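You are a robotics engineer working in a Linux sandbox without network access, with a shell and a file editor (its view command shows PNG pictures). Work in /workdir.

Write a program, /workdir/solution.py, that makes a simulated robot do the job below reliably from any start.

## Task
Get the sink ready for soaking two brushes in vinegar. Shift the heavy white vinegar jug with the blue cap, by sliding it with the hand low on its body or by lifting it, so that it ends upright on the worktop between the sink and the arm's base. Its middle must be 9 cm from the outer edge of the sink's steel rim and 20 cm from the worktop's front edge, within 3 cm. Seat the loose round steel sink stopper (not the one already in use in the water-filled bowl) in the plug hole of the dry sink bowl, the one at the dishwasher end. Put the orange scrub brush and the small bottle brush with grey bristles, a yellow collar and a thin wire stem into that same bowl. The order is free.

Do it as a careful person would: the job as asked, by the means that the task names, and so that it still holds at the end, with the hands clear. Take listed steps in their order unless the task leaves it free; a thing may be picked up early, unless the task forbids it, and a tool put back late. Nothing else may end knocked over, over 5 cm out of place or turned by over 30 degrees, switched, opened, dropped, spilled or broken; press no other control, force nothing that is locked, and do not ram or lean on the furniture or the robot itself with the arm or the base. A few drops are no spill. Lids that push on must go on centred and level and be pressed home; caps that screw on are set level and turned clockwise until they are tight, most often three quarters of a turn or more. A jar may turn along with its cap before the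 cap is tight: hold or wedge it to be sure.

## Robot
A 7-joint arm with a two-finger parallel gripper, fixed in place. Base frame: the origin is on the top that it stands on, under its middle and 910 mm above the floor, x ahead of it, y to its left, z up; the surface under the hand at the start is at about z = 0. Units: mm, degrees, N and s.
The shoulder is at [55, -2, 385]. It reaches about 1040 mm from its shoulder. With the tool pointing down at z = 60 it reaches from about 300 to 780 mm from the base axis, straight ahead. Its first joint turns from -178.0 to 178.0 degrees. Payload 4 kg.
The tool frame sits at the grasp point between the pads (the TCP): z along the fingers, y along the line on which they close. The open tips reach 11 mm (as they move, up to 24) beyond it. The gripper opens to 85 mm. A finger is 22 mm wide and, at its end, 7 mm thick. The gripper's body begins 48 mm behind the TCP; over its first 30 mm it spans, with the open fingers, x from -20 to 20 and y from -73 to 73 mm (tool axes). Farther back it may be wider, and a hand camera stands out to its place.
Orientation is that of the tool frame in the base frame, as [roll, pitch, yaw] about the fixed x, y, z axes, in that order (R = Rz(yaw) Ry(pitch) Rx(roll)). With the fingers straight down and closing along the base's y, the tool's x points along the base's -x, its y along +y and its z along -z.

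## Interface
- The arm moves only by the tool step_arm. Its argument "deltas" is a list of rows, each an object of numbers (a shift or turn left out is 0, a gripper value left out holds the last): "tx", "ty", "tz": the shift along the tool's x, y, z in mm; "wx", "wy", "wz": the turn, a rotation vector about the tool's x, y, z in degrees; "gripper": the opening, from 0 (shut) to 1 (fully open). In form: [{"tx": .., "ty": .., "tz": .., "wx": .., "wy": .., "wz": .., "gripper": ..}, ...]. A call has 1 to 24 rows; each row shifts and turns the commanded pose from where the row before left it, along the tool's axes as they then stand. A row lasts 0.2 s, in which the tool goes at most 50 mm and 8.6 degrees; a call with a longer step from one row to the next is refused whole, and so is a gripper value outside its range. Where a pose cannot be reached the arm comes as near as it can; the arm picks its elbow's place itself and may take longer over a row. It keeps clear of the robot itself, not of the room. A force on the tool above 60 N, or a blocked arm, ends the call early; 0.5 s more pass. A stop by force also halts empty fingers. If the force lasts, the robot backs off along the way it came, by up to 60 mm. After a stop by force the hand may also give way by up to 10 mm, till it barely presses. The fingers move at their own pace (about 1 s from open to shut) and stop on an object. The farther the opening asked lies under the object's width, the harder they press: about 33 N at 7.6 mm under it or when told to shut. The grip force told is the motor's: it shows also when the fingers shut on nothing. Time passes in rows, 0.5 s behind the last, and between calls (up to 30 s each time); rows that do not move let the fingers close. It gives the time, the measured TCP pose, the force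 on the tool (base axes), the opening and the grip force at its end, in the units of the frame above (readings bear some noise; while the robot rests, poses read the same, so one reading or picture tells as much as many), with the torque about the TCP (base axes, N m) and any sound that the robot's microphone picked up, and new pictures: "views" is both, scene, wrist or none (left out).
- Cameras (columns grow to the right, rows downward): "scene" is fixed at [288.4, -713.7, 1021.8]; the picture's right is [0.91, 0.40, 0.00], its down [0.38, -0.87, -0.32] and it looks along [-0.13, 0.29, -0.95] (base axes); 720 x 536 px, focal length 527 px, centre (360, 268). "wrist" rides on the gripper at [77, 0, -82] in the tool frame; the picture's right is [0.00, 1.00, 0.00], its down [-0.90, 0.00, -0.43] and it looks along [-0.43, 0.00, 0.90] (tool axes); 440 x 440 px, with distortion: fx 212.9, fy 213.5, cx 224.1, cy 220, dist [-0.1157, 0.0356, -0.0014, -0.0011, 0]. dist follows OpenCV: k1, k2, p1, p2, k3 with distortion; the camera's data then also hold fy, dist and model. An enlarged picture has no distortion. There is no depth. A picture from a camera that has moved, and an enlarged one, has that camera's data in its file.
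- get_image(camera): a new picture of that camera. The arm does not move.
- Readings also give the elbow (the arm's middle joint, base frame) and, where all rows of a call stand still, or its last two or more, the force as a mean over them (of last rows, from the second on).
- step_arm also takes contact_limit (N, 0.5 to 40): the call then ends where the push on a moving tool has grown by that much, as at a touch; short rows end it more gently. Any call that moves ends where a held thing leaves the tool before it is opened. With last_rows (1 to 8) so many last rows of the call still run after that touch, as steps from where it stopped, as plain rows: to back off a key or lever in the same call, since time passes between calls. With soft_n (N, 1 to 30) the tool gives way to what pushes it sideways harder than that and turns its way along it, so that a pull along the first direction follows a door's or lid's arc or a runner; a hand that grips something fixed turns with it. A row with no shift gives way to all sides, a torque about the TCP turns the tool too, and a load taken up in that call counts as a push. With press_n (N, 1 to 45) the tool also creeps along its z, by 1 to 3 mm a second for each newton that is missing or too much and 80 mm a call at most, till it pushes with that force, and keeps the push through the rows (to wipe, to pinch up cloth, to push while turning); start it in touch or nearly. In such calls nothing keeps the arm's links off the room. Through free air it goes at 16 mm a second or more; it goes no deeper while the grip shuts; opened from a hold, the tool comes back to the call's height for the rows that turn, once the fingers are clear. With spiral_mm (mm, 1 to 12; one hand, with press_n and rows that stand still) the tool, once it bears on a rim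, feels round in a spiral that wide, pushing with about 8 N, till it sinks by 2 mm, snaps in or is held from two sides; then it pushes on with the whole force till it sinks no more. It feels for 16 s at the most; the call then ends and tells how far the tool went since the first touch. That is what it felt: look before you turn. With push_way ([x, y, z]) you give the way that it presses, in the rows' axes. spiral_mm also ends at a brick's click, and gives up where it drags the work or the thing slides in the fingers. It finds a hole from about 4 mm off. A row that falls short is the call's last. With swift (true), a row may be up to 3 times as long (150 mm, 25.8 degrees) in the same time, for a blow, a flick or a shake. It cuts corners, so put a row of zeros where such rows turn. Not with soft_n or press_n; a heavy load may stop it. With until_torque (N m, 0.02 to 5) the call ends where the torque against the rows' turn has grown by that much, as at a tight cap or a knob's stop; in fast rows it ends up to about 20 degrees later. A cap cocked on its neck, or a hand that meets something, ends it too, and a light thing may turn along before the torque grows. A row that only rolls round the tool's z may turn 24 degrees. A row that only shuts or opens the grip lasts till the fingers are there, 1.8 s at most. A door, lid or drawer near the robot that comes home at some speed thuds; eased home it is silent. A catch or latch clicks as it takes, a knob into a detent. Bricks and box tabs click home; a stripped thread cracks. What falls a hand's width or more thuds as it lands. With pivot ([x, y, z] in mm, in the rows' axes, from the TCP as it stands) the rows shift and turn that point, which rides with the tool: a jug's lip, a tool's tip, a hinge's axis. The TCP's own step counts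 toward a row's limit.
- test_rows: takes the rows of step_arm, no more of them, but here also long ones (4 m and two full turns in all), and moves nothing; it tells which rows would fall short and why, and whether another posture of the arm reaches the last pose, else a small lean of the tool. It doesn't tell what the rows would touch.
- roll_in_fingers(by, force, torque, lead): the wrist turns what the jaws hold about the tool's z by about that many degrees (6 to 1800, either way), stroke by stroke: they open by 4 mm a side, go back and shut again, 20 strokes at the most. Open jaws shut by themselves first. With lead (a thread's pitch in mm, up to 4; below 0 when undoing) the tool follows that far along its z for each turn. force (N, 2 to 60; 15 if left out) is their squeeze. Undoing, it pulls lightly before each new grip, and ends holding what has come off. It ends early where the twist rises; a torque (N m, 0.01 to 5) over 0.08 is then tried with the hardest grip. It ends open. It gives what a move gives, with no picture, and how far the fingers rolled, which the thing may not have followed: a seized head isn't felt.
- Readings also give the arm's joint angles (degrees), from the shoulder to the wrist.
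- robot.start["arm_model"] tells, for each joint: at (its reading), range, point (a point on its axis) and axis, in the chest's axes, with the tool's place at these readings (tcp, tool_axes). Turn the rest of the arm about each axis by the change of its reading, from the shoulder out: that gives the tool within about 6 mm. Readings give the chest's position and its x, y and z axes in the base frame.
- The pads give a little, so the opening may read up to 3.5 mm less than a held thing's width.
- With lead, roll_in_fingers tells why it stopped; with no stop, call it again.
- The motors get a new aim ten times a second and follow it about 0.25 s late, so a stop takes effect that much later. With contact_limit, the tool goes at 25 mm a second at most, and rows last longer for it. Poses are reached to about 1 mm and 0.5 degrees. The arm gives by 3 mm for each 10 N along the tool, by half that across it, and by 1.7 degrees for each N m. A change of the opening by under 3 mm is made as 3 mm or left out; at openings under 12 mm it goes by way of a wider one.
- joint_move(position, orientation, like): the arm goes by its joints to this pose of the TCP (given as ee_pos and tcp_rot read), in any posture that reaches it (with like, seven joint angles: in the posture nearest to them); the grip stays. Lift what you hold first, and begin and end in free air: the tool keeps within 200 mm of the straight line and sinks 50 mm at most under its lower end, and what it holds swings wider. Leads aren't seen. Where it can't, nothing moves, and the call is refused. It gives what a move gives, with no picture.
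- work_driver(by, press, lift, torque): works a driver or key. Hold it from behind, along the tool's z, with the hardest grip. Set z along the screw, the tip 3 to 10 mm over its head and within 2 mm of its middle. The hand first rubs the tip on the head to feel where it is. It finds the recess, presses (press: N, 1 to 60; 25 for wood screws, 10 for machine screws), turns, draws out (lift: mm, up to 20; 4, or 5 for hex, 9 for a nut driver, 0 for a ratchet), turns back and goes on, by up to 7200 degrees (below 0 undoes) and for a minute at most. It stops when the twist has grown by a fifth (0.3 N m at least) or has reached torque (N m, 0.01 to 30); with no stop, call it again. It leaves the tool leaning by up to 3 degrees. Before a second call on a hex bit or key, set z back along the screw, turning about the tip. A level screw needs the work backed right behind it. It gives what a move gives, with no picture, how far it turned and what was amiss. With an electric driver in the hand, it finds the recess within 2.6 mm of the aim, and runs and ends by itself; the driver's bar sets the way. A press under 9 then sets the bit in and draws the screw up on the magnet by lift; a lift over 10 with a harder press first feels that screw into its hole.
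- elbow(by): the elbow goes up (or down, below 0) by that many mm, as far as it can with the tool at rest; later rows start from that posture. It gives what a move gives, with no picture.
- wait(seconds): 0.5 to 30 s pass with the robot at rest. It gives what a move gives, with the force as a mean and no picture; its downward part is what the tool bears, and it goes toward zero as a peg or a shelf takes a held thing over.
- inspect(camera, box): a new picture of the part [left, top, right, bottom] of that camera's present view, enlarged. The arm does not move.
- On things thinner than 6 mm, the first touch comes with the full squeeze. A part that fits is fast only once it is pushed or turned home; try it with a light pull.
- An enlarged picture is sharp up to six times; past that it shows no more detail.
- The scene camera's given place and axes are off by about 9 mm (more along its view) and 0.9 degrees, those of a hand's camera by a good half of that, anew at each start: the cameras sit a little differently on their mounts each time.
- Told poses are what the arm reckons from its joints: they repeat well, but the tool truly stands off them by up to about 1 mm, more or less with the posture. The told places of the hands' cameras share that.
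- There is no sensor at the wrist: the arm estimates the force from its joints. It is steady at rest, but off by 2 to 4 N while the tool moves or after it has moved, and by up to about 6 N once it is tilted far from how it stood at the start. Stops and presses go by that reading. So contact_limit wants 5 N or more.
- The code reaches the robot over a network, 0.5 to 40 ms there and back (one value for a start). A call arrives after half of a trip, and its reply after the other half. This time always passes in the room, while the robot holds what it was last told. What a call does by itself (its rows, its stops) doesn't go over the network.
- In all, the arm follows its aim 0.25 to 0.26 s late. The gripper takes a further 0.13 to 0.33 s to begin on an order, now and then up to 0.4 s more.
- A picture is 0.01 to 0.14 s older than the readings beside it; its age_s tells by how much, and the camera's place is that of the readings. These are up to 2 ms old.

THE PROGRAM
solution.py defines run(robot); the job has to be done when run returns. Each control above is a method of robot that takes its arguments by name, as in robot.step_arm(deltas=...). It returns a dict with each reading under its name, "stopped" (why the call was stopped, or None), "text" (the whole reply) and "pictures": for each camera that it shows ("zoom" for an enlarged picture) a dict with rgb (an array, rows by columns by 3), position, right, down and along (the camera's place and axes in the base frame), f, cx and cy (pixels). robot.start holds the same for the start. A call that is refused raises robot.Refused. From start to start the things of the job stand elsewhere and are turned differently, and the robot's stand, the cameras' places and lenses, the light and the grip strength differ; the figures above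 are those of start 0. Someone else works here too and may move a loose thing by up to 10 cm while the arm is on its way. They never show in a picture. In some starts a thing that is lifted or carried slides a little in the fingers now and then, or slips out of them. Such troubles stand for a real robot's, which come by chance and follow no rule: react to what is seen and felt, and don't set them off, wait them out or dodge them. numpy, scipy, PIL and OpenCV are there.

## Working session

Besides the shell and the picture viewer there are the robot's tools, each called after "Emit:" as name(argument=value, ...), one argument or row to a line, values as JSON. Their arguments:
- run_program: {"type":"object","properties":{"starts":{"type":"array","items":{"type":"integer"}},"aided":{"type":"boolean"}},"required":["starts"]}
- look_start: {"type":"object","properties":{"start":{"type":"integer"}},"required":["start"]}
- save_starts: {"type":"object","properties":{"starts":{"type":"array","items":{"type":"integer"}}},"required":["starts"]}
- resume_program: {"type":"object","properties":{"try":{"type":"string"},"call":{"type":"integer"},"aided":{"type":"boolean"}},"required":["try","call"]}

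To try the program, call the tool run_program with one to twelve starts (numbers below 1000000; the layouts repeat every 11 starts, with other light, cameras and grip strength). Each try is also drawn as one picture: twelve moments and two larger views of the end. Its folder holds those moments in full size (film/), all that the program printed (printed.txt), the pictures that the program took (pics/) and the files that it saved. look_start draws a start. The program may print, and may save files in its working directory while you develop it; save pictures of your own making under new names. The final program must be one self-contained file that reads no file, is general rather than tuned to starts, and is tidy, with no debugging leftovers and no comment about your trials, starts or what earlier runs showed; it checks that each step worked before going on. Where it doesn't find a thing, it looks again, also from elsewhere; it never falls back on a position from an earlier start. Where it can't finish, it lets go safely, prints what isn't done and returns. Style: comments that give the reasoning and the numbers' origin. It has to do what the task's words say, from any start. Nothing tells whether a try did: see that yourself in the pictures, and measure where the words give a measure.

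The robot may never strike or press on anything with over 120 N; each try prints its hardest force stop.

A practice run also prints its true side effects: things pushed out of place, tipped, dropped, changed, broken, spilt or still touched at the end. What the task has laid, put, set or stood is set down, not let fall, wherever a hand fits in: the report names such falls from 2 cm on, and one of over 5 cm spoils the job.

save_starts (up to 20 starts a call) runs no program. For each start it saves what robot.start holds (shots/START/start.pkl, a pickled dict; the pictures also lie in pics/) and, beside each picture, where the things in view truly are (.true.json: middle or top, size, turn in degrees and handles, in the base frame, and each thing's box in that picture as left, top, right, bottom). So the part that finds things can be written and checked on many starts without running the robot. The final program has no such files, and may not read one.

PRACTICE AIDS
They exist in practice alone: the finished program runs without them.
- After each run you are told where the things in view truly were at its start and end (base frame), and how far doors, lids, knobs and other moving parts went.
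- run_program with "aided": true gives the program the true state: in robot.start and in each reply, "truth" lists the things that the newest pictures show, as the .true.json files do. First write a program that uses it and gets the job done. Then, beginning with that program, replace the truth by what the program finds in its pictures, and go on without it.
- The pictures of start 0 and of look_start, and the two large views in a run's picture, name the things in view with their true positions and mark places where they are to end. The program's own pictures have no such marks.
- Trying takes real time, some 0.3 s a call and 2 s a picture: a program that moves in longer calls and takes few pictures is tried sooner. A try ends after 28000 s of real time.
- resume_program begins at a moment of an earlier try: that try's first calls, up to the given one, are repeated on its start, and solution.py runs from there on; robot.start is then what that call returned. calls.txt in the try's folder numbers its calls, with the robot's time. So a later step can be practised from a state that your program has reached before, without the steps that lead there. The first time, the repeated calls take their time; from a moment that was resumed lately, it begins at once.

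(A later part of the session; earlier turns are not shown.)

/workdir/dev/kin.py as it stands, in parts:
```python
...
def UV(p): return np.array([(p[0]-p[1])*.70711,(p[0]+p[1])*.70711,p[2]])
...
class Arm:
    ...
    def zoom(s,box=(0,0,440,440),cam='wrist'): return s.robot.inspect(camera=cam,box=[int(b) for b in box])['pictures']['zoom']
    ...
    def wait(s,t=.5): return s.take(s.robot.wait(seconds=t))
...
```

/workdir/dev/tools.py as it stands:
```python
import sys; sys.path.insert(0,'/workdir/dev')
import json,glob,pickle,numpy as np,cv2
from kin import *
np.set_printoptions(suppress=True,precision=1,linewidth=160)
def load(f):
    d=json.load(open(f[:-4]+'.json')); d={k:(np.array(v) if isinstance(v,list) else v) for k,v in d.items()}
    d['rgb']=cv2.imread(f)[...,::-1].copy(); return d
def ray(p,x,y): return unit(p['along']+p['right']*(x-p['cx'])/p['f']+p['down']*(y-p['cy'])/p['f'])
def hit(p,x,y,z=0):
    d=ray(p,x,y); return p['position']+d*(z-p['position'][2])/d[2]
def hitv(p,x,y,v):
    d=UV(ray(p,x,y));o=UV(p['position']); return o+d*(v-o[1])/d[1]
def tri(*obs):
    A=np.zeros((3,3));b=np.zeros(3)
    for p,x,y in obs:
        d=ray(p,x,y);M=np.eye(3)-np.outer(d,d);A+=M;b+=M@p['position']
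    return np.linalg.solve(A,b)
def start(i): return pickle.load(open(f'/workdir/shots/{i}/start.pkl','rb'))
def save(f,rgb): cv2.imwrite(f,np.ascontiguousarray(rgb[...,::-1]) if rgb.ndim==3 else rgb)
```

```bash
cd /workdir/dev; cat > t3.py <<'E'
from tools import *
odd=0
for i in range(60):
    s=start(i); q=np.array(s['joint angles']); p=s['pictures']['scene']
    T={t['name']:t for c in('scene','wrist') for t in json.load(open(f'/workdir/shots/{i}/pics/000_{c}.true.json'))['things']}
    ex=[(n,T[n].get('centre',T[n].get('top'))) for n,w in [('bottle brush',[45,-542,15]),('scrub brush',[25,-584,27]),('right plug hole',[416,-650,-176])] if n in T and T[n].get('centre',T[n].get('top'))!=w]
    if abs(q[2])>15 or q[5]<30 or ex or UV(s['ee_pos'])[0]<260: print(i,UV(s['ee_pos']),q,ex)
print(np.array([UV(hit(start(i)['pictures']['scene'],360,268))[:2] for i in range(60)]).round().T)
print(np.array([start(i)['ee_pos'][2] for i in range(60)]).round())
E
python3 t3.py
```

```text
0 [ 134.2 -351.4  267.9] [ -72.8   63.4  102.8  108.1  119.1  -92.9 -175.3] []
1 [ 193.5 -417.1  380.9] [-100.3   25.9   26.6   79.6  -11.8   77.   -52.9] []
2 [503.2 205.2 316.4] [  -5.2   30.6   32.5   86.3  -17.2   68.  -139.4] []
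3 [490.3 168.  331.7] [ -11.6   26.    26.9   89.3  -12.3   67.8 -139.2] []
6 [ 208.4 -409.9  304.1] [-107.5   28.5   11.5   88.5   -6.1   63.6  -59.7] []
7 [ 138.1 -349.7  295.2] [-85.8  24.8  49.5 105.4 158.3 -59.8 143.8] []
19 [ 210.4 -379.2  377.7] [-110.9   21.2    3.7   85.4   -1.4   73.4  -65.3] []
23 [ 142.1 -348.4  330.9] [-106.4   17.4   19.   101.    -6.3   62.6  -52.5] []
24 [ 232.4 -386.9  350.2] [-108.4   24.3    4.3   85.9   -1.8   69.8  -67.1] []
25 [ 139.4 -349.5  268.1] [-86.6  27.4  48.8 107.9 155.2 -55.9 146.4] []
31 [ 232.9 -396.5  315.4] [-107.7   27.3    6.    87.8   -3.1   65.   -65.6] []
32 [537.1  79.1 383.6] [ -31.    26.9   16.1   76.1   -7.3   78.  -133. ] []
36 [ 205.8 -368.2  327. ] [-110.1   22.2    4.7   93.7   -1.9   64.3  -64.7] []
37 [ 255.4 -382.4  295.2] [-105.5   28.2    4.5   90.5   -2.4   61.4  -69.4] []
38 [536.6 102.3 369.2] [ -25.6   27.8   20.6   77.9   -9.8   76.  -133.6] []
39 [527.8 129.4 393.3] [ -17.4   27.2   28.9   75.9  -12.9   80.1 -134.2] []
40 [505.9 198.3 368.9] [  -4.4   28.4   36.    80.3  -16.7   76.6 -139.1] []
41 [533.  106.3 360.5] [ -23.2   28.    23.5   79.8  -11.2   74.4 -132.8] []
42 [ 214.  -406.4  331.3] [-108.1   26.8    9.3   85.7   -4.4   68.   -61.8] []
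45 [524.1 143.8 387.4] [ -14.6   27.5   30.6   76.9  -13.8   79.3 -135.1] []
46 [518.5 161.4 310.9] [ -14.6   30.4   26.2   86.2  -14.1   66.7 -136.7] []
48 [ 202.3 -413.2  368. ] [-109.7   25.4    9.5   81.    -4.2   74.   -60.5] []
52 [ 299.6 -378.8  367.2] [-91.7  27.3  19.4  79.1  -9.1  75.2 -68.6] []
58 [544.1 180.8 291.6] [ -14.7   35.2   25.5   81.6  -15.6   66.7 -137.7] []
[[ 389.  415.  389.  441.  358.  433.  429.  330.  369.  410.  396.  418.  374.  342.  362.  344.  444.  336.  441.  330.  413.  352.  338.  368.  431.  423.
   345.  352.  401.  402.  434.  405.  400.  368.  356.  352.  399.  329.  399.  445.  371.  393.  364.  444.  336.  401.  369.  407.  375.  430.  416.  345.
   369.  416.  410.  440.  363.  396.  396.  388.]
 [-177. -194. -234. -177.  -69. -110. -287. -150.  -72.  -42. -186. -175.  -65.  -59.  -99. -199. -151.  -77. -200. -168. -150.  -85. -103. -183. -145. -107.
  -116. -169. -188. -198. -175. -103.  -82. -104.  -72.  -89. -196. -136.  -66. -207.  -73. -205. -102. -171. -147.  -37.  -91. -200. -122. -149. -115. -124.
   -81. -197.  -52. -159.  -48.  -47.  -46. -269.]]
[268. 381. 316. 332. 325. 309. 304. 295. 331. 389. 321. 363. 337. 299. 381. 330. 334. 369. 326. 378. 342. 306. 372. 331. 350. 268. 388. 371. 309. 317. 291.
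 315. 384. 306. 317. 373. 327. 295. 369. 393. 369. 360. 331. 397. 331. 387. 311. 298. 368. 363. 360. 296. 367. 326. 320. 290. 369. 384. 292. 354.]
```

```bash
mkdir -p /workdir/src; cd /workdir/src; cat > 10_geometry.py <<'E'
import cv2
import numpy as np
from scipy import ndimage
from scipy.optimize import least_squares
from scipy.spatial.transform import Rotation

UP = np.array([0.0, 0.0, 1.0])


class Trouble(Exception):
    """A step cannot be finished; the message says why."""


def unit(vector):
    return np.asarray(vector, float) / np.linalg.norm(vector)


def flat(point):
    return np.array([point[0], point[1], 0.0])


def heading(degrees):
    return np.array([np.cos(np.radians(degrees)), np.sin(np.radians(degrees)), 0.0])


def bearing(vector):
    return np.degrees(np.arctan2(vector[1], vector[0]))


def wrap(degrees):
    return (degrees + 180.0) % 360.0 - 180.0


def turn(axis, degrees):
    return cv2.Rodrigues(np.asarray(axis, float) * np.radians(degrees))[0]


def turn_between(a, b):
    """Rotation vector (degrees, in a's axes) that takes orientation a to b."""
    return Rotation.from_matrix(a.T @ b).as_rotvec(degrees=True)


def hand(facing, lean=0.0, tip=0.0):
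    """Tool orientation with the camera's side facing that bearing.

    lean swings the fingertips from straight down toward the camera's side;
    tip then swings them toward the tool's -y.
    """
    x = heading(facing)
    upright = np.column_stack([x, np.cross(-UP, x), -UP])
    return upright @ turn([0, 1, 0], lean) @ turn([1, 0, 0], tip)


E
cat > 20_arm.py <<'E'
class Chain:
    """The arm's kinematics, built from the model that the robot tells."""

    def __init__(self, start):
        model, chest = start["arm_model"], np.array(start["chest position"])
        self.at = np.array(model["at"])
        self.points = np.array(model["point"]) + chest
        self.axes = np.array([unit(axis) for axis in model["axis"]])
        self.tcp = np.array(model["tcp"]) + chest
        self.tool = np.array(model["tool_axes"]).T
        # 3 degrees inside the stops, so that small corrections stay possible.
        self.low, self.high = (np.array(model["range"]) + [3.0, -3.0]).T

    def forward(self, joints):
        """TCP position, tool orientation and a point on each joint's axis."""
        rot, shift, points = np.eye(3), np.zeros(3), []
        for point, axis, angle in zip(self.points, self.axes, joints - self.at):
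            points.append(rot @ point + shift)
            step = turn(axis, angle)
            shift, rot = shift + rot @ (point - step @ point), rot @ step
        return rot @ self.tcp + shift, rot @ self.tool, np.array(points)

    def _solve(self, miss, seed):
        seed = np.clip(seed, self.low + 0.1, self.high - 0.1)
        fit = least_squares(lambda q: np.r_[miss(q), 0.01 * (q - seed)], seed,
                            bounds=(self.low, self.high), ftol=1e-3, max_nfev=40)
        return fit.x if np.linalg.norm(miss(fit.x)[:6]) < 1.5 else None

    def posture(self, pos, rot, swing=0.0):
        """Elbow-up joint angles for a pose, or None; swing leans the elbow aside."""
        def miss(q):
            p, r, _ = self.forward(q)
            return np.r_[p - pos, 4.0 * turn_between(rot, r), 0.5 * (q[2] - swing)]
        way = bearing(pos - 250.0 * rot[:, 2] - self.points[0])
        return self._solve(miss, np.array([way, 35, swing, 80, 0, 55, wrap(bearing(rot[:, 0]) - way)]))

    def nearby(self, pos, joints):
        """The least change of joints that has the fingers pointing down at pos."""
        def miss(q):
            p, r, _ = self.forward(q)
            return np.r_[p - pos, 200.0 * (r[:, 2] + UP)]
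        return self._solve(miss, joints)


class Arm:
    """Moves in absolute terms, and keeps the newest readings."""

    def __init__(self, robot):
        self.robot = robot
        self.chain = Chain(robot.start)
        self._note(robot.start)

    def _note(self, reply):
        self.pos = np.array(reply["ee_pos"], float)
        self.rot = Rotation.from_euler("xyz", reply["tcp_rot"], degrees=True).as_matrix()
        self.joints = np.array(reply["joint angles"], float)
        self.force = np.array(reply["ft_force"], float)
        self.opening = float(reply["grip_width"])
        self.stopped = reply["stopped"]

    def line(self, pos, rot=None, step=25.0, **options):
        """Straight move in rows of `step` mm. True unless something stopped it."""
        twist = turn_between(self.rot, self.rot if rot is None else rot)
        count = int(max(np.linalg.norm(pos - self.pos) / step, np.linalg.norm(twist) / 6.0)) + 1
        shift, axes, rows = (pos - self.pos) / count, self.rot, []
        for _ in range(count):
            values = np.r_[axes.T @ shift, twist / count]
            rows.append(dict(zip(("tx", "ty", "tz", "wx", "wy", "wz"), values.tolist())))
            axes = axes @ turn(twist, 1.0 / count)
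        for first in range(0, count, 24):
            self._note(self.robot.step_arm(deltas=rows[first:first + 24], **options))
            if self.stopped:
                return False
        return True

    def by_joints(self, goal, pose=None):
        """Follows the straight line in joint space, in hops too short to stray from it."""
        start = self.joints
        count = int(np.max(np.abs(goal - start) / [30, 30, 40, 30, 60, 40, 100])) + 1
        for hop in range(1, count + 1):
            joints = start + (goal - start) * hop / count
            pos, rot = pose if pose and hop == count else self.chain.forward(joints)[:2]
            angles = Rotation.from_matrix(rot).as_euler("xyz", degrees=True)
            try:
                self._note(self.robot.joint_move(position=pos.tolist(), orientation=angles.tolist(),
                                                 like=joints.tolist()))
            except self.robot.Refused as refusal:
                raise Trouble(f"a move was refused ({refusal})")
            if self.stopped:
                return False
        return True

    def grip(self, opening):
        self._note(self.robot.step_arm(deltas=[{"gripper": opening / 85.0}]))

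    def rest(self):
        self._note(self.robot.wait(seconds=0.5))

    def unfold(self, hub):
        """From any start, brings the hand to `hub` in the plain elbow-up posture."""
        # Rise slantwise: that leaves wall cabinets behind before the wrist gets up to them.
        rise = max(0.0, 400.0 - self.pos[2])
        toward = flat(hub - self.pos)
        corner = self.pos + rise * UP + toward * min(1.0, rise / max(np.linalg.norm(toward), 1.0))
        for goal in (corner, hub):
            count = int(np.linalg.norm(goal - self.pos) / 150.0) + 1
            for pos in np.linspace(self.pos, goal, count + 1)[1:]:
                joints = self.chain.nearby(pos, self.joints)
                if joints is None or not self.by_joints(joints):
                    raise Trouble("the arm cannot leave its start")
        plain = self.chain.posture(hub, hand(bearing(hub)))
        legs = [plain]
        if self.joints[5] < 0:
            # A wrist bent over backward is straightened, rolled round and bent again, which
            # keeps the hand in the arm's own upright plane and so away from the wall.
            legs = [np.r_[plain[:4], self.joints[4], 0.0, self.joints[6]],
                    np.r_[plain[:5], 0.0, plain[6]], plain]
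        if not all(self.by_joints(leg) for leg in legs):
            raise Trouble("the arm was stopped while it unfolded")


E
cat > ../dev/tools.py <<'E'
import sys,json,glob,pickle,time,numpy as np,cv2
np.set_printoptions(suppress=True,precision=1,linewidth=160)
for _f in sorted(glob.glob('/workdir/src/[0-9]*.py')): exec(compile(open(_f).read(),_f,'exec'))
def K(u,v,z=0): return np.array([(u+v)*.70711,(v-u)*.70711,z])
def UV(p): return np.array([(p[0]-p[1])*.70711,(p[0]+p[1])*.70711,p[2]])
def load(f):
    d=json.load(open(f[:-4]+'.json')); d={k:(np.array(v) if isinstance(v,list) else v) for k,v in d.items()}
    d['rgb']=cv2.imread(f)[...,::-1].copy(); return d
def start(i): return pickle.load(open(f'/workdir/shots/{i}/start.pkl','rb'))
def save(f,rgb): cv2.imwrite('/workdir/pics/'+f,np.ascontiguousarray(rgb[...,::-1]) if rgb.ndim==3 else rgb)
def tile(ims,cols,size=None):
    ims=[np.dstack([i]*3) if i.ndim==2 else i for i in ims]
    if size: ims=[cv2.resize(i,None,fx=size/max(i.shape[:2]),fy=size/max(i.shape[:2]),interpolation=cv2.INTER_AREA) for i in ims]
    h=max(i.shape[0] for i in ims);w=max(i.shape[1] for i in ims)
    m=np.zeros((h*((len(ims)+cols-1)//cols),w*cols,3),np.uint8)
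    for k,i in enumerate(ims): m[(k//cols)*h:(k//cols)*h+i.shape[0],(k%cols)*w:(k%cols)*w+i.shape[1]]=np.clip(i,0,255)
    return m
def zooms(d): return [load(f) for f in sorted(glob.glob(d+'/pics/*zoom.png'))]
E
cat > ../dev/t4.py <<'E'
from tools import *
class Fake:
    class Refused(Exception): pass
    def __init__(s,i): s.start=start(i); s.c=Chain(s.start); s.q=np.array(s.start['joint angles']); s.log=[]; s.n=0
    def joint_move(s,position,orientation,like):
        q=np.array(like); s.n+=1
        for t in np.linspace(0,1,6):
            p,R,P=s.c.forward(s.q+(q-s.q)*t); s.log.append(np.r_[UV(p),UV(P[3]),UV(P[5])])
        s.q=q; return dict(s.start,**{'ee_pos':position,'tcp_rot':orientation,'joint angles':like})
for i in (0,7,25,2,58,5,23,1):
    r=Fake(i); a=Arm(r); p=r.start['pictures']['scene']; aim=p['position']-p['along']*p['position'][2]/p['along'][2]
    t=time.time(); a.unfold(420*unit(flat(aim))+450*UP); L=np.array(r.log)
    print(i,r.n,round(time.time()-t,2),'min',L.min(0),'max',L.max(0))
    if i==0: print(L[::3])
E
cd ../dev; python3 t4.py
```

```text
0 13 0.77 min [ 134.5 -378.3  267.9  115.8 -146.1  567.6  134.1 -351.7  577.4] max [ 641.8 -174.2  723.9  385.5  115.1  795.7  390.  -174.1  759.5]
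[[ 134.5 -351.7  267.9  371.7 -146.1  567.6  134.1 -351.7  577.4]
 [ 168.7 -330.5  307.9  382.  -101.3  588.4  168.6 -330.4  617.4]
 [ 187.9 -313.   333.9  384.9  -71.5  601.8  188.2 -313.1  643.4]
 [ 222.4 -292.   373.6  384.7  -30.7  619.1  222.2 -292.1  683.2]
 [ 241.7 -274.6  400.   381.4   -4.2  630.4  241.9 -274.6  709.5]
 [ 285.3 -246.8  415.1  383.5   37.2  631.8  285.3 -246.7  724.6]
 [ 311.9 -224.4  425.   382.1   64.7  632.7  312.2 -224.4  734.5]
 [ 355.3 -197.   440.2  376.9   95.2  635.2  355.3 -196.8  749.7]
 [ 382.2 -174.2  450.   371.9  115.1  636.8  382.4 -174.1  759.5]
 [ 413.7 -274.2  401.3  341.5   58.5  680.8  379.2 -252.4  708.1]
 [ 453.6 -320.9  385.3  312.6   27.5  707.4  379.5 -278.7  682.8]
 [ 532.5 -364.5  409.9  259.2   -5.9  742.4  384.7 -284.9  669.9]
 [ 584.8 -377.2  466.4  219.1  -18.2  762.   388.7 -270.   680.6]
 [ 636.2 -368.7  606.7  156.5  -20.4  784.9  388.8 -222.5  721.7]
 [ 640.5 -340.7  723.6  115.8  -11.1  795.7  381.9 -174.4  759.3]
 [ 640.6 -340.6  723.6  115.8  -11.1  795.7  382.  -174.4  759.3]
 [ 640.6 -340.5  723.6  115.8  -11.1  795.7  382.  -174.3  759.3]
 [ 640.7 -340.4  723.7  115.8  -11.1  795.7  382.  -174.3  759.4]
 [ 640.7 -340.4  723.7  115.8  -11.1  795.7  382.  -174.3  759.4]
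 [ 640.8 -340.3  723.9  115.8  -11.1  795.7  382.  -174.3  759.5]
 [ 640.8 -340.3  723.9  115.8  -11.1  795.7  382.  -174.3  759.5]
 [ 621.3 -327.8  637.2  115.8  -11.1  795.7  382.  -174.3  759.5]
 [ 597.  -312.2  584.7  115.8  -11.1  795.7  382.  -174.3  759.5]
 [ 545.8 -279.3  518.7  115.8  -11.1  795.7  382.  -174.3  759.5]
 [ 503.6 -252.2  485.7  115.8  -11.1  795.7  382.  -174.3  759.5]
 [ 432.4 -206.5  455.8  115.8  -11.1  795.7  382.  -174.3  759.5]]
7 12 0.33 min [ 138.3 -349.5  295.   115.7  -81.6  764.8  138.4 -349.6  604.5] max [ 641.3 -173.7  723.8  174.3   31.1  797.   385.4 -173.5  759.5]
25 13 0.35 min [ 139.8 -348.9  268.3  115.3  -94.4  756.4  139.6 -349.1  577.8] max [ 692.1 -103.   721.6  185.7   66.6  799.4  412.9 -102.9  759.5]
2 6 0.33 min [ 357.7 -217.9  316.7  114.2  -23.4  745.1  359.6 -226.7  626.2] max [503.5 206.  450.  213.4 176.6 794.1 502.9 205.5 759.5]
58 6 0.25 min [417.1 -49.  291.7 112.7  19.6 727.1 417.2 -49.9 601.2] max [544.2 180.3 450.  256.6 160.7 799.1 544.1 180.5 759.5]
5 4 0.25 min [ 407.2 -152.4  309.3  115.3  -37.3  759.6  407.1 -152.2  618.8] max [ 473.7 -103.   450.   216.5    8.   797.8  473.  -103.2  759.5]
23 4 0.26 min [ 141.7 -348.2  331.2   86.4  -72.5  785.8  141.4 -348.1  640.7] max [ 375.9 -187.4  450.   115.6  -12.4  799.4  375.8 -187.5  759.5]
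1 4 0.26 min [ 193.2 -417.4  381.6  115.7 -114.1  762.1  191.7 -416.7  691.1] max [ 380.3 -178.3  450.   143.4   -3.8  795.6  380.4 -178.5  759.5]
```

```bash
cd /workdir/src; python3 - <<'E'
s=open('20_arm.py').read()
s=s.replace("""        toward = flat(hub - self.pos)
""","""        toward = flat(hub - self.pos)
        onward = 30.0 * np.sign(wrap(bearing(hub) - bearing(self.pos)))
""")
s=s.replace("""            # A wrist bent over backward is straightened, rolled round and bent again, which
            # keeps the hand in the arm's own upright plane and so away from the wall.
            legs = [np.r_[plain[:4], self.joints[4], 0.0, self.joints[6]],
                    np.r_[plain[:5], 0.0, plain[6]], plain]
""","""            # A wrist bent over backward is straightened, rolled round and bent again. That
            # needs room, so the arm first turns farther from what cramped it at the start.
            aside = plain + [onward, 0, 0, 0, 0, 0, 0]
            legs = [np.r_[self.joints[0] + onward, self.joints[1:]],
                    np.r_[aside[:4], self.joints[4], 0.0, self.joints[6]],
                    np.r_[aside[:5], 0.0, aside[6]], aside, plain]
""")
open('20_arm.py','w').write(s)
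E
cat > 30_eye.py <<'E'
class View:
    """One undistorted picture with its camera. `mount` corrects the told pose:
    a turn (degrees) and a shift (mm), both in the camera's own axes."""

    def __init__(self, picture, mount=np.zeros(6)):
        self.rgb = np.asarray(picture["rgb"], np.uint8)
        self.f, self.centre = picture["f"], np.array([picture["cx"], picture["cy"]])
        self.told_pos = np.array(picture["position"], float)
        self.told_rot = np.column_stack([picture["right"], picture["down"], picture["along"]])
        self.remount(mount)

    def remount(self, mount):
        self.pos = self.told_pos + self.told_rot @ mount[3:]
        self.rot = self.told_rot @ turn(mount[:3], 1.0)

    def pixel(self, points):
        local = (points - self.pos) @ self.rot
        return self.centre + self.f * local[..., :2] / np.maximum(local[..., 2:], 1.0)

    def ray(self, pixels):
        slope = (np.asarray(pixels, float) - self.centre) / self.f
        return np.concatenate([slope, np.ones_like(slope[..., :1])], axis=-1) @ self.rot.T

    def at_height(self, pixels, z):
        ray = self.ray(pixels)
        return self.pos + ray * (z - self.pos[2]) / ray[..., 2:]

    def sample(self, points, image=None):
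        """What the picture shows at these world points (a 2-D array of them)."""
        pixels = (self.pixel(points) - 0.5).astype(np.float32)
        return cv2.remap(self.rgb if image is None else image, pixels, None, cv2.INTER_LINEAR)

    def sees(self, points):
        """Which points are in the picture and above the fingers, which rise to 7 degrees under its axis."""
        x, y = np.moveaxis(self.pixel(points), -1, 0)
        bottom = min(self.rgb.shape[0] - 2, self.centre[1] + 0.12 * self.f)
        return (x > 2) & (x < self.rgb.shape[1] - 2) & (y > 2) & (y < bottom)


def level_grid(centre, half, pitch, facing=0.0):
    """Points of a level square round `centre`; columns run along `facing`, rows to its left."""
    steps = np.arange(-half, half + pitch / 2, pitch)
    return centre + steps[None, :, None] * heading(facing) + steps[:, None, None] * heading(facing + 90)


class Eye:
    """The hand camera."""

    def __init__(self, arm):
        self.arm, self.mount = arm, np.zeros(6)
        lens = arm.robot.start["pictures"]["wrist"]
        told = View(lens)
        self.size, self.f, self.centre = told.rgb.shape[0], told.f, told.centre
        self.barrel = lens["dist"][:2]
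        self.offset = arm.rot.T @ (told.pos - arm.pos)
        self.axes = arm.rot.T @ told.rot

    def pose_for(self, point, distance, rot):
        """TCP position from which the point is seen 15 degrees over the camera's axis, clear of the fingers."""
        sight = rot @ self.axes @ unit([0.0, -np.tan(np.radians(15.0)), 1.0])
        return point - distance * sight - rot @ self.offset

    def look(self, point=None, span=None):
        """The whole view, or an enlarged part of it that is `span` mm wide at `point`."""
        half, middle = self.size / 2, np.full(2, self.size / 2)
        if point is not None:
            local = (self.arm.rot.T @ (point - self.arm.pos) - self.offset) @ self.axes
            slope = local[:2] / local[2]
            square = min(slope @ slope, 1.5)
            middle = self.centre + self.f * slope * (1 + self.barrel[0] * square + self.barrel[1] * square ** 2)
            half = np.clip(self.f * span / 2 / local[2], self.size / 12, self.size / 2)
            middle = np.clip(middle, half, self.size - half)
        box = [int(edge) for edge in np.r_[middle - half, middle + half]]
        return View(self.arm.robot.inspect(camera="wrist", box=box)["pictures"]["zoom"], self.mount)


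E
cat > ../dev/hdr.py <<'E'
np.set_printoptions(suppress=True,precision=1,linewidth=200)
def K(u,v,z=0): return np.array([(u+v)*.70711,(v-u)*.70711,z])
def UV(p): return np.array([(p[0]-p[1])*.70711,(p[0]+p[1])*.70711,p[2]])
E
cat > ../dev/e5.py <<'E'
def run(robot):
    a=Arm(robot); e=Eye(a)
    aim=View(robot.start['pictures']['scene']); aim=aim.at_height(aim.centre,0.)
    hub=420*unit(aim)+450*UP
    a.unfold(hub)
    def go(p,R):
        q=a.chain.posture(p,R); ok=a.by_joints(q,(p,R))
        if not ok or np.abs(a.joints-q).max()>10: print(ok,q,a.joints,a.stopped)
    def look(P,d,R): go(e.pose_for(P,d,R),R)
    go(hub,hand(bearing(hub),25)); e.look()
    G=K(480,-90)
    for d,R in [(480,hand(-60,10)),(490,hand(-130,5)),(500,hand(10,5)),(480,hand(-60,-8)),(580,hand(-60,22))]:
        look(G,d,R); e.look(G,380)
    look(K(470,-330),470,hand(-70,10)); e.look(K(470,-330),420); e.look(K(430,-370),240)
    look(K(430,-370),260,hand(-80,0)); e.look(K(430,-370),240)
    look(K(430,-370),260,hand(-135,20)); e.look(K(430,-370),240)
    look(K(470,-330),470,hand(-70,10))
    look(K(754,-165,-160),640,hand(-55,15)); e.look(K(754,-165,-160),520); e.look(K(754,-165,-160),180)
    look(K(320,-110,317),200,hand(-60,0)); e.look()
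E
cd ..; cat src/[0-9]*.py dev/hdr.py dev/e5.py > solution.py; cd dev; python3 t4.py | grep min
```

```text
0 17 0.77 min [ 134.5 -351.7  267.9  115.8 -146.1  567.6  134.1 -351.7  577.4] max [762.2  24.6 723.9 385.5 270.1 795.7 502.5  24.8 759.5]
7 16 0.25 min [ 138.3 -349.5  295.   115.7  -81.6  764.8  138.4 -349.6  604.5] max [752.   25.3 723.8 174.3  84.5 797.  448.9  25.5 759.5]
25 17 0.39 min [ 139.8 -348.9  268.3  115.3  -94.4  756.4  139.6 -349.1  577.8] max [735.2 141.9 721.6 185.7 114.3 799.4 438.4  98.9 759.5]
2 6 0.24 min [ 357.7 -217.9  316.7  114.2  -23.4  745.1  359.6 -226.7  626.2] max [503.5 206.  450.  213.4 176.6 794.1 502.9 205.5 759.5]
58 6 0.22 min [417.1 -49.  291.7 112.7  19.6 727.1 417.2 -49.9 601.2] max [544.2 180.3 450.  256.6 160.7 799.1 544.1 180.5 759.5]
5 4 0.25 min [ 407.2 -152.4  309.3  115.3  -37.3  759.6  407.1 -152.2  618.8] max [ 473.7 -103.   450.   216.5    8.   797.8  473.  -103.2  759.5]
23 4 0.29 min [ 141.7 -348.2  331.2   86.4  -72.5  785.8  141.4 -348.1  640.7] max [ 375.9 -187.4  450.   115.6  -12.4  799.4  375.8 -187.5  759.5]
1 4 0.29 min [ 193.2 -417.4  381.6  115.7 -114.1  762.1  191.7 -416.7  691.1] max [ 380.3 -178.3  450.   143.4   -3.8  795.6  380.4 -178.5  759.5]
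```

Emit:
run_program(
  starts=[0,25,2,4,6,9],
)

```text
start 0: the program crashed; ended at 65 s after 28 calls; force stops 0; side effects: none; picture: runs/010_start0/film.png
truly, at the start (base frame, mm): cleaning vinegar jug middle [137.0, -312.0, 157.0], turned -123.0 degrees; sink-side worktop top [293.0, -364.0, 0.0], turned 135.0 degrees; sink stopper middle [139.0, -603.0, 14.0], turned 135.0 degrees; right plug hole top [416.0, -650.0, -176.0], turned 135.0 degrees; bottle brush middle [45.0, -542.0, 15.0], turned 126.0 degrees; right sink bowl top [411.0, -672.0, -159.0], turned 135.0 degrees; scrub brush middle [25.0, -584.0, 27.0], turned 135.0 degrees; spray bottle trigger middle [-278.0, -236.0, 225.0], turned to -0.0 degrees (shut 0.0, open 20.0); spray bottle middle [-304.0, -262.0, 135.0], turned -135.0 degrees; rinse aid cap middle [-36.0, -573.0, 121.0], turned 135.0 degrees; vinegar jug cap middle [152.0, -296.0, 309.0], turned -123.0 degrees; rinse aid bottle middle [-36.0, -573.0, 72.0], turned 135.0 degrees; used tumbler middle [-212.0, -71.0, 46.0], turned 135.0 degrees; crumpled plastic wrap middle [101.0, -476.0, 19.0]; golf ball middle [8.0, -617.0, 39.0], turned 135.0 degrees; sink caddy middle [-5.0, -610.0, 48.0], turned 135.0 degrees
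truly, at the end (base frame, mm): cleaning vinegar jug middle [137.0, -312.0, 157.0], turned -123.0 degrees; sink-side worktop top [293.0, -364.0, 0.0], turned 135.0 degrees; sink stopper middle [139.0, -603.0, 14.0], turned 135.0 degrees; right plug hole top [416.0, -650.0, -176.0], turned 135.0 degrees; bottle brush middle [45.0, -542.0, 15.0], turned 126.0 degrees; right sink bowl top [411.0, -672.0, -159.0], turned 135.0 degrees; scrub brush middle [25.0, -584.0, 27.0], turned 135.0 degrees; vinegar jug cap middle [152.0, -296.0, 309.0], turned -123.0 degrees; big plastic cup middle [280.0, -175.0, 142.0], turned 180.0 degrees; big plastic cup middle [280.0, -175.0, 122.0], turned 112.0 degrees; big plastic cup middle [280.0, -175.0, 103.0], turned 135.0 degrees
truly, parts that move: spray bottle trigger turns from 0 (shut) to 20 (open) degrees: -0 at the start, -0 to -0 on the way, -0 at the end; pull-down spray head slides from 0 (shut) to 60 (open) mm: -0 at the start, -0 to -0 on the way, -0 at the end; tap spout turns from 0 (shut) to -75 (open) degrees: 0 at the start, 0 to 0 on the way, 0 at the end
Traceback (most recent call last):
  File "solution.py", line 138, in by_joints
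    self._note(self.robot.joint_move(position=pos.tolist(), orientation=angles.tolist(),
               ~~~~~~~~~~~~~~~~~~~~~^^^^^^^^^^^^^^^^^^^^^^^^^^^^^^^^^^^^^^^^^^^^^^^^^^^^
Refused: it found no way there; nothing moved

During handling of the above exception, another exception occurred:

Traceback (most recent call last):
  File "solution.py", line 269, in run
    look(G,d,R); e.look(G,380)
    ~~~~^^^^^^^
  File "solution.py", line 265, in look
    def look(P,d,R): go(e.pose_for(P,d,R),R)
                     ~~^^^^^^^^^^^^^^^^^^^^^
  File "solution.py", line 263, in go
    q=a.chain.posture(p,R); ok=a.by_joints(q,(p,R))
                               ~~~~~~~~~~~^^^^^^^^^
  File "solution.py", line 141, in by_joints
    raise Trouble(f"a move was refused ({refusal})")
<run_path>.Trouble: a move was refused (it found no way there; nothing moved)

start 25: the program crashed; ended at 59 s after 29 calls; force stops 0; side effects: none; picture: runs/010_start25/film.png
truly, at the start (base frame, mm): cleaning vinegar jug middle [169.0, -321.0, 157.0], turned 31.0 degrees; sink-side worktop top [293.0, -364.0, 0.0], turned 135.0 degrees; sink stopper middle [139.0, -603.0, 14.0], turned 135.0 degrees; right plug hole top [416.0, -650.0, -176.0], turned 135.0 degrees; bottle brush middle [45.0, -542.0, 15.0], turned 126.0 degrees; right sink bowl top [411.0, -672.0, -159.0], turned 135.0 degrees; scrub brush middle [25.0, -584.0, 27.0], turned 135.0 degrees; spray bottle trigger middle [-278.0, -236.0, 225.0], turned to -0.0 degrees (shut 0.0, open 20.0); spray bottle middle [-304.0, -262.0, 135.0], turned -135.0 degrees; rinse aid cap middle [-36.0, -573.0, 121.0], turned 135.0 degrees; vinegar jug cap middle [149.0, -328.0, 309.0], turned 31.0 degrees; rinse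 aid bottle middle [-36.0, -573.0, 72.0], turned 135.0 degrees; used tumbler middle [-212.0, -71.0, 46.0], turned 135.0 degrees; crumpled plastic wrap middle [101.0, -476.0, 19.0]; golf ball middle [8.0, -617.0, 39.0], turned 135.0 degrees; sink caddy middle [-5.0, -610.0, 48.0], turned 135.0 degrees
truly, at the end (base frame, mm): cleaning vinegar jug middle [169.0, -321.0, 157.0], turned 31.0 degrees; sink-side worktop top [293.0, -364.0, 0.0], turned 135.0 degrees; sink stopper middle [139.0, -603.0, 14.0], turned 135.0 degrees; right plug hole top [416.0, -650.0, -176.0], turned 135.0 degrees; bottle brush middle [45.0, -542.0, 15.0], turned 126.0 degrees; right sink bowl top [411.0, -672.0, -159.0], turned 135.0 degrees; scrub brush middle [25.0, -584.0, 27.0], turned 135.0 degrees; vinegar jug cap middle [149.0, -328.0, 309.0], turned 31.0 degrees; big plastic cup middle [280.0, -175.0, 142.0], turned 180.0 degrees; big plastic cup middle [280.0, -175.0, 122.0], turned 112.0 degrees; big plastic cup middle [280.0, -175.0, 103.0], turned 135.0 degrees
truly, parts that move: spray bottle trigger turns from 0 (shut) to 20 (open) degrees: -0 at the start, -0 to -0 on the way, -0 at the end; pull-down spray head slides from 0 (shut) to 60 (open) mm: -0 at the start, -0 to -0 on the way, -0 at the end; tap spout turns from 0 (shut) to -75 (open) degrees: 0 at the start, 0 to 0 on the way, 0 at the end
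Traceback (most recent call last):
  File "solution.py", line 138, in by_joints
    self._note(self.robot.joint_move(position=pos.tolist(), orientation=angles.tolist(),
               ~~~~~~~~~~~~~~~~~~~~~^^^^^^^^^^^^^^^^^^^^^^^^^^^^^^^^^^^^^^^^^^^^^^^^^^^^
Refused: it found no way there; nothing moved

During handling of the above exception, another exception occurred:

Traceback (most recent call last):
  File "solution.py", line 269, in run
    look(G,d,R); e.look(G,380)
    ~~~~^^^^^^^
  File "solution.py", line 265, in look
    def look(P,d,R): go(e.pose_for(P,d,R),R)
                     ~~^^^^^^^^^^^^^^^^^^^^^
  File "solution.py", line 263, in go
    q=a.chain.posture(p,R); ok=a.by_joints(q,(p,R))
                               ~~~~~~~~~~~^^^^^^^^^
  File "solution.py", line 141, in by_joints
    raise Trouble(f"a move was refused ({refusal})")
<run_path>.Trouble: a move was refused (it found no way there; nothing moved)

start 2: the program crashed; ended at 40 s after 19 calls; force stops 0; side effects: none; picture: runs/010_start2/film.png
truly, at the start (base frame, mm): cleaning vinegar jug middle [168.0, -270.0, 157.0], turned 136.0 degrees; sink-side worktop top [293.0, -364.0, 0.0], turned 135.0 degrees; sink stopper middle [201.0, -530.0, 14.0], turned -153.0 degrees; right plug hole top [416.0, -650.0, -176.0], turned 135.0 degrees; bottle brush middle [45.0, -542.0, 15.0], turned 126.0 degrees; right sink bowl top [411.0, -672.0, -159.0], turned 135.0 degrees; scrub brush middle [25.0, -584.0, 27.0], turned 135.0 degrees; big plastic cup middle [280.0, -175.0, 142.0], turned 180.0 degrees; big plastic cup middle [280.0, -175.0, 122.0], turned 112.0 degrees; big plastic cup middle [280.0, -175.0, 103.0], turned 135.0 degrees; vinegar jug cap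 middle [180.0, -288.0, 309.0], turned 136.0 degrees
truly, at the end (base frame, mm): cleaning vinegar jug middle [168.0, -270.0, 157.0], turned 136.0 degrees; sink-side worktop top [293.0, -364.0, 0.0], turned 135.0 degrees; sink stopper middle [201.0, -530.0, 14.0], turned -153.0 degrees; right plug hole top [416.0, -650.0, -176.0], turned 135.0 degrees; bottle brush middle [45.0, -542.0, 15.0], turned 126.0 degrees; right sink bowl top [411.0, -672.0, -159.0], turned 135.0 degrees; scrub brush middle [25.0, -584.0, 27.0], turned 135.0 degrees; vinegar jug cap middle [180.0, -288.0, 309.0], turned 136.0 degrees; big plastic cup middle [280.0, -175.0, 142.0], turned 180.0 degrees; big plastic cup middle [280.0, -175.0, 122.0], turned 112.0 degrees; big plastic cup middle [280.0, -175.0, 103.0], turned 135.0 degrees
truly, parts that move: pull-down spray head slides from 0 (shut) to 60 (open) mm: -0 at the start, -0 to -0 on the way, -0 at the end; tap spout turns from 0 (shut) to -75 (open) degrees: 0 at the start, 0 to 0 on the way, 0 at the end
Traceback (most recent call last):
  File "solution.py", line 138, in by_joints
    self._note(self.robot.joint_move(position=pos.tolist(), orientation=angles.tolist(),
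               ~~~~~~~~~~~~~~~~~~~~~^^^^^^^^^^^^^^^^^^^^^^^^^^^^^^^^^^^^^^^^^^^^^^^^^^^^
Refused: it found no way there; nothing moved

During handling of the above exception, another exception occurred:

Traceback (most recent call last):
  File "solution.py", line 269, in run
    look(G,d,R); e.look(G,380)
    ~~~~^^^^^^^
  File "solution.py", line 265, in look
    def look(P,d,R): go(e.pose_for(P,d,R),R)
                     ~~^^^^^^^^^^^^^^^^^^^^^
  File "solution.py", line 263, in go
    q=a.chain.posture(p,R); ok=a.by_joints(q,(p,R))
                               ~~~~~~~~~~~^^^^^^^^^
  File "solution.py", line 141, in by_joints
    raise Trouble(f"a move was refused ({refusal})")
<run_path>.Trouble: a move was refused (it found no way there; nothing moved)

start 4: the program crashed; ended at 35 s after 17 calls; force stops 0; side effects: none; picture: runs/010_start4/film.png
truly, at the start (base frame, mm): cleaning vinegar jug middle [135.0, -292.0, 157.0], turned 130.0 degrees; sink-side worktop top [293.0, -364.0, 0.0], turned 135.0 degrees; sink stopper middle [194.0, -522.0, 14.0], turned 37.0 degrees; right plug hole top [416.0, -650.0, -176.0], turned 135.0 degrees; bottle brush middle [45.0, -542.0, 15.0], turned 126.0 degrees; right sink bowl top [411.0, -672.0, -159.0], turned 135.0 degrees; scrub brush middle [25.0, -584.0, 27.0], turned 135.0 degrees; vinegar jug cap middle [145.0, -311.0, 309.0], turned 130.0 degrees; big plastic cup middle [280.0, -175.0, 142.0], turned 180.0 degrees; big plastic cup middle [280.0, -175.0, 122.0], turned 112.0 degrees; pull-down spray head middle [401.0, -726.0, 198.0], slid to -0.0 (shut 0.0, open 60.0); big plastic cup middle [280.0, -175.0, 103.0], turned 135.0 degrees; crumpled plastic wrap middle [101.0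, -476.0, 19.0]
truly, at the end (base frame, mm): cleaning vinegar jug middle [135.0, -292.0, 157.0], turned 130.0 degrees; sink-side worktop top [293.0, -364.0, 0.0], turned 135.0 degrees; sink stopper middle [194.0, -522.0, 14.0], turned 37.0 degrees; right plug hole top [416.0, -650.0, -176.0], turned 135.0 degrees; bottle brush middle [45.0, -542.0, 15.0], turned 126.0 degrees; right sink bowl top [411.0, -672.0, -159.0], turned 135.0 degrees; scrub brush middle [25.0, -584.0, 27.0], turned 135.0 degrees; vinegar jug cap middle [145.0, -311.0, 309.0], turned 130.0 degrees; big plastic cup middle [280.0, -175.0, 142.0], turned 180.0 degrees; big plastic cup middle [280.0, -175.0, 122.0], turned 112.0 degrees; big plastic cup middle [280.0, -175.0, 103.0], turned 135.0 degrees
truly, parts that move: pull-down spray head slides from 0 (shut) to 60 (open) mm: -0 at the start, -0 to -0 on the way, -0 at the end; tap spout turns from 0 (shut) to -75 (open) degrees: 0 at the start, 0 to 0 on the way, 0 at the end
Traceback (most recent call last):
  File "solution.py", line 138, in by_joints
    self._note(self.robot.joint_move(position=pos.tolist(), orientation=angles.tolist(),
               ~~~~~~~~~~~~~~~~~~~~~^^^^^^^^^^^^^^^^^^^^^^^^^^^^^^^^^^^^^^^^^^^^^^^^^^^^
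Refused: it found no way there; nothing moved

During handling of the above exception, another exception occurred:

Traceback (most recent call last):
  File "solution.py", line 269, in run
    look(G,d,R); e.look(G,380)
    ~~~~^^^^^^^
  File "solution.py", line 265, in look
    def look(P,d,R): go(e.pose_for(P,d,R),R)
                     ~~^^^^^^^^^^^^^^^^^^^^^
  File "solution.py", line 263, in go
    q=a.chain.posture(p,R); ok=a.by_joints(q,(p,R))
                               ~~~~~~~~~~~^^^^^^^^^
  File "solution.py", line 141, in by_joints
    raise Trouble(f"a move was refused ({refusal})")
<run_path>.Trouble: a move was refused (it found no way there; nothing moved)

start 6: the program crashed; ended at 32 s after 16 calls; force stops 0; side effects: none; picture: runs/010_start6/film.png
truly, at the start (base frame, mm): cleaning vinegar jug middle [148.0, -310.0, 157.0], turned -44.0 degrees; sink-side worktop top [293.0, -364.0, 0.0], turned 135.0 degrees; sink stopper middle [187.0, -531.0, 14.0], turned 81.0 degrees; right plug hole top [416.0, -650.0, -176.0], turned 135.0 degrees; bottle brush middle [45.0, -542.0, 15.0], turned 126.0 degrees; right sink bowl top [411.0, -672.0, -159.0], turned 135.0 degrees; scrub brush middle [25.0, -584.0, 27.0], turned 135.0 degrees; rinse aid cap middle [-36.0, -573.0, 121.0], turned 135.0 degrees; spray bottle trigger middle [-278.0, -236.0, 225.0], turned to -0.0 degrees (shut 0.0, open 20.0); rinse aid bottle middle [-36.0, -573.0, 72.0], turned 135.0 degrees; vinegar jug cap middle [135.0, -292.0, 309.0], turned -44.0 degrees; spray bottle middle [-304.0, -262.0, 135.0], turned -135.0 degrees; dish brush middle [11.0, -680.0, 123.0], turned -45.0 degrees; golf ball middle [8.0, -617.0, 39.0], turned 135.0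 degrees; sink caddy middle [-5.0, -610.0, 48.0], turned 135.0 degrees; caddy drip tray middle [-4.0, -608.0, 2.0], turned 135.0 degrees
truly, at the end (base frame, mm): cleaning vinegar jug middle [148.0, -310.0, 157.0], turned -44.0 degrees; sink-side worktop top [293.0, -364.0, 0.0], turned 135.0 degrees; sink stopper middle [187.0, -531.0, 14.0], turned 81.0 degrees; right plug hole top [416.0, -650.0, -176.0], turned 135.0 degrees; bottle brush middle [45.0, -542.0, 15.0], turned 126.0 degrees; right sink bowl top [411.0, -672.0, -159.0], turned 135.0 degrees; scrub brush middle [25.0, -584.0, 27.0], turned 135.0 degrees; vinegar jug cap middle [135.0, -292.0, 309.0], turned -44.0 degrees; big plastic cup middle [280.0, -175.0, 142.0], turned 180.0 degrees; big plastic cup middle [280.0, -175.0, 122.0], turned 112.0 degrees; big plastic cup middle [280.0, -175.0, 103.0], turned 135.0 degrees
truly, parts that move: spray bottle trigger turns from 0 (shut) to 20 (open) degrees: -0 at the start, -0 to -0 on the way, -0 at the end; pull-down spray head slides from 0 (shut) to 60 (open) mm: -0 at the start, -0 to -0 on the way, -0 at the end; tap spout turns from 0 (shut) to -75 (open) degrees: 0 at the start, 0 to 0 on the way, 0 at the end
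Traceback (most recent call last):
  File "solution.py", line 138, in by_joints
    self._note(self.robot.joint_move(position=pos.tolist(), orientation=angles.tolist(),
               ~~~~~~~~~~~~~~~~~~~~~^^^^^^^^^^^^^^^^^^^^^^^^^^^^^^^^^^^^^^^^^^^^^^^^^^^^
Refused: it found no way there; nothing moved

During handling of the above exception, another exception occurred:

Traceback (most recent call last):
  File "solution.py", line 269, in run
    look(G,d,R); e.look(G,380)
    ~~~~^^^^^^^
  File "solution.py", line 265, in look
    def look(P,d,R): go(e.pose_for(P,d,R),R)
                     ~~^^^^^^^^^^^^^^^^^^^^^
  File "solution.py", line 263, in go
    q=a.chain.posture(p,R); ok=a.by_joints(q,(p,R))
                               ~~~~~~~~~~~^^^^^^^^^
  File "solution.py", line 141, in by_joints
    raise Trouble(f"a move was refused ({refusal})")
<run_path>.Trouble: a move was refused (it found no way there; nothing moved)

start 9: the program crashed; ended at 34 s after 17 calls; force stops 0; side effects: none; picture: runs/010_start9/film.png
truly, at the start (base frame, mm): cleaning vinegar jug middle [150.0, -321.0, 157.0], turned -129.0 degrees; sink-side worktop top [293.0, -364.0, 0.0], turned 135.0 degrees; sink stopper middle [194.0, -534.0, 14.0], turned 28.0 degrees; right plug hole top [416.0, -650.0, -176.0], turned 135.0 degrees; bottle brush middle [45.0, -542.0, 15.0], turned 126.0 degrees; right sink bowl top [411.0, -672.0, -159.0], turned 135.0 degrees; scrub brush middle [25.0, -584.0, 27.0], turned 135.0 degrees; vinegar jug cap middle [166.0, -307.0, 309.0], turned -129.0 degrees; rinse aid cap middle [-36.0, -573.0, 121.0], turned 135.0 degrees; dish brush middle [11.0, -680.0, 123.0], turned -45.0 degrees; crumpled plastic wrap middle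 [101.0, -476.0, 19.0]; big plastic cup middle [280.0, -175.0, 142.0], turned 180.0 degrees; big plastic cup middle [280.0, -175.0, 122.0], turned 112.0 degrees; rinse aid bottle middle [-36.0, -573.0, 72.0], turned 135.0 degrees; big plastic cup middle [280.0, -175.0, 103.0], turned 135.0 degrees; spout brush middle [69.0, -731.0, 106.0], turned -47.0 degrees
truly, at the end (base frame, mm): cleaning vinegar jug middle [150.0, -321.0, 157.0], turned -129.0 degrees; sink-side worktop top [293.0, -364.0, 0.0], turned 135.0 degrees; sink stopper middle [194.0, -534.0, 14.0], turned 28.0 degrees; right plug hole top [416.0, -650.0, -176.0], turned 135.0 degrees; bottle brush middle [45.0, -542.0, 15.0], turned 126.0 degrees; right sink bowl top [411.0, -672.0, -159.0], turned 135.0 degrees; scrub brush middle [25.0, -584.0, 27.0], turned 135.0 degrees; vinegar jug cap middle [166.0, -307.0, 309.0], turned -129.0 degrees; big plastic cup middle [280.0, -175.0, 142.0], turned 180.0 degrees; big plastic cup middle [280.0, -175.0, 122.0], turned 112.0 degrees; big plastic cup middle [280.0, -175.0, 103.0], turned 135.0 degrees
truly, parts that move: pull-down spray head slides from 0 (shut) to 60 (open) mm: -0 at the start, -0 to -0 on the way, -0 at the end; tap spout turns from 0 (shut) to -75 (open) degrees: 0 at the start, 0 to 0 on the way, 0 at the end
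Traceback (most recent call last):
  File "solution.py", line 138, in by_joints
    self._note(self.robot.joint_move(position=pos.tolist(), orientation=angles.tolist(),
               ~~~~~~~~~~~~~~~~~~~~~^^^^^^^^^^^^^^^^^^^^^^^^^^^^^^^^^^^^^^^^^^^^^^^^^^^^
Refused: it found no way there; nothing moved

During handling of the above exception, another exception occurred:

Traceback (most recent call last):
  File "solution.py", line 269, in run
    look(G,d,R); e.look(G,380)
    ~~~~^^^^^^^
  File "solution.py", line 265, in look
    def look(P,d,R): go(e.pose_for(P,d,R),R)
                     ~~^^^^^^^^^^^^^^^^^^^^^
  File "solution.py", line 263, in go
    q=a.chain.posture(p,R); ok=a.by_joints(q,(p,R))
                               ~~~~~~~~~~~^^^^^^^^^
  File "solution.py", line 141, in by_joints
    raise Trouble(f"a move was refused ({refusal})")
<run_path>.Trouble: a move was refused (it found no way there; nothing moved)
```

```bash
cd /workdir; cat runs/010_start6/calls.txt | tr '\n' ';'; cat > dev/t2.py <<'E'
from tools import *
a=Arm(type('R',(),{'start':start(6)})()); e=Eye(a)
G=K(480,-90)
for d,R in [(480,hand(-60,10)),(490,hand(-130,5)),(500,hand(10,5)),(480,hand(-60,-8)),(580,hand(-60,22))]:
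    p=e.pose_for(G,d,R); print(UV(p),a.chain.posture(p,R))
E
cd dev; python3 t2.py
```

```text
1 1.5 s joint_move;2 3.0 s joint_move;3 7.1 s joint_move;4 9.5 s joint_move;5 9.5 s inspect;6 11.6 s joint_move;7 11.6 s inspect;8 16.3 s joint_move;9 16.3 s inspect;10 21.0 s joint_move;11 25.6 s joint_move;12 25.6 s inspect;13 30.2 s joint_move;14 30.2 s inspect;15 32.3 s joint_move;[424.5 -74.6 387.1] [-62.5   7.   -0.  103.6  -0.5  59.4   2.8]
[478.5 -67.3 400.6] [-56.   18.9   0.   84.8   5.   75.  -75.3]
[ 467.1 -107.5  410.5] [-68.   18.9  -0.   82.9  -5.   77.2  79. ]
[ 542.8 -106.3  385.9] [-61.6  36.8   0.   58.6   0.2  92.6   1.5]
[328.6 -48.9 464.6] [-64.8 -17.7   0.  113.9  -2.   61.8   5.4]
```

```bash
cd /workdir; python3 - <<'E'
s=open('src/20_arm.py').read()
s=s.replace("""            except self.robot.Refused as refusal:
                raise Trouble(f"a move was refused ({refusal})")
""","""            except self.robot.Refused:
                self.line(pos, rot)  # over so short a hop the straight line is much the same way
""")
open('src/20_arm.py','w').write(s)
E
sed -i 's/(580,hand(-60,22))/(600,hand(-60,12))/' dev/e5.py; cat src/[0-9]*.py dev/hdr.py dev/e5.py > solution.py
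```

```text
(no output)
```

Emit:
run_program(
  starts=[6],
)

```text
start 6: the program ran to its end; ended at 57 s after 33 calls; force stops 0; side effects: none; picture: runs/011_start6/film.png
truly, at the start (base frame, mm): cleaning vinegar jug middle [148.0, -310.0, 157.0], turned -44.0 degrees; sink-side worktop top [293.0, -364.0, 0.0], turned 135.0 degrees; sink stopper middle [187.0, -531.0, 14.0], turned 81.0 degrees; right plug hole top [416.0, -650.0, -176.0], turned 135.0 degrees; bottle brush middle [45.0, -542.0, 15.0], turned 126.0 degrees; right sink bowl top [411.0, -672.0, -159.0], turned 135.0 degrees; scrub brush middle [25.0, -584.0, 27.0], turned 135.0 degrees; rinse aid cap middle [-36.0, -573.0, 121.0], turned 135.0 degrees; spray bottle trigger middle [-278.0, -236.0, 225.0], turned to -0.0 degrees (shut 0.0, open 20.0); rinse aid bottle middle [-36.0, -573.0, 72.0], turned 135.0 degrees; vinegar jug cap middle [135.0, -292.0, 309.0], turned -44.0 degrees; spray bottle middle [-304.0, -262.0, 135.0], turned -135.0 degrees; dish brush middle [11.0, -680.0, 123.0], turned -45.0 degrees; golf ball middle [8.0, -617.0, 39.0], turned 135.0 degrees; sink caddy middle [-5.0, -610.0, 48.0], turned 135.0 degrees; caddy drip tray middle [-4.0, -608.0, 2.0], turned 135.0 degrees
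truly, at the end (base frame, mm): cleaning vinegar jug middle [148.0, -310.0, 157.0], turned -44.0 degrees; sink-side worktop top [293.0, -364.0, 0.0], turned 135.0 degrees; sink stopper middle [187.0, -531.0, 14.0], turned 81.0 degrees; right plug hole top [416.0, -650.0, -176.0], turned 135.0 degrees; bottle brush middle [45.0, -542.0, 15.0], turned 126.0 degrees; right sink bowl top [411.0, -672.0, -159.0], turned 135.0 degrees; scrub brush middle [25.0, -584.0, 27.0], turned 135.0 degrees; vinegar jug cap middle [135.0, -292.0, 309.0], turned -44.0 degrees; big plastic cup middle [280.0, -175.0, 142.0], turned 180.0 degrees; big plastic cup middle [280.0, -175.0, 122.0], turned 112.0 degrees; big plastic cup middle [280.0, -175.0, 103.0], turned 135.0 degrees
truly, parts that move: spray bottle trigger turns from 0 (shut) to 20 (open) degrees: -0 at the start, -0 to -0 on the way, -0 at the end; pull-down spray head slides from 0 (shut) to 60 (open) mm: -0 at the start, -0 to -0 on the way, -0 at the end; tap spout turns from 0 (shut) to -75 (open) degrees: 0 at the start, 0 to 0 on the way, 0 at the end; soap dispenser pump slides from 0 (shut) to 14 (open) mm: -0 at the start, -0 to -0 on the way, -0 at the end; tap lever turns from 0 (shut) to 40 (open) degrees: 0 at the start, 0 to 0 on the way, 0 at the end
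```

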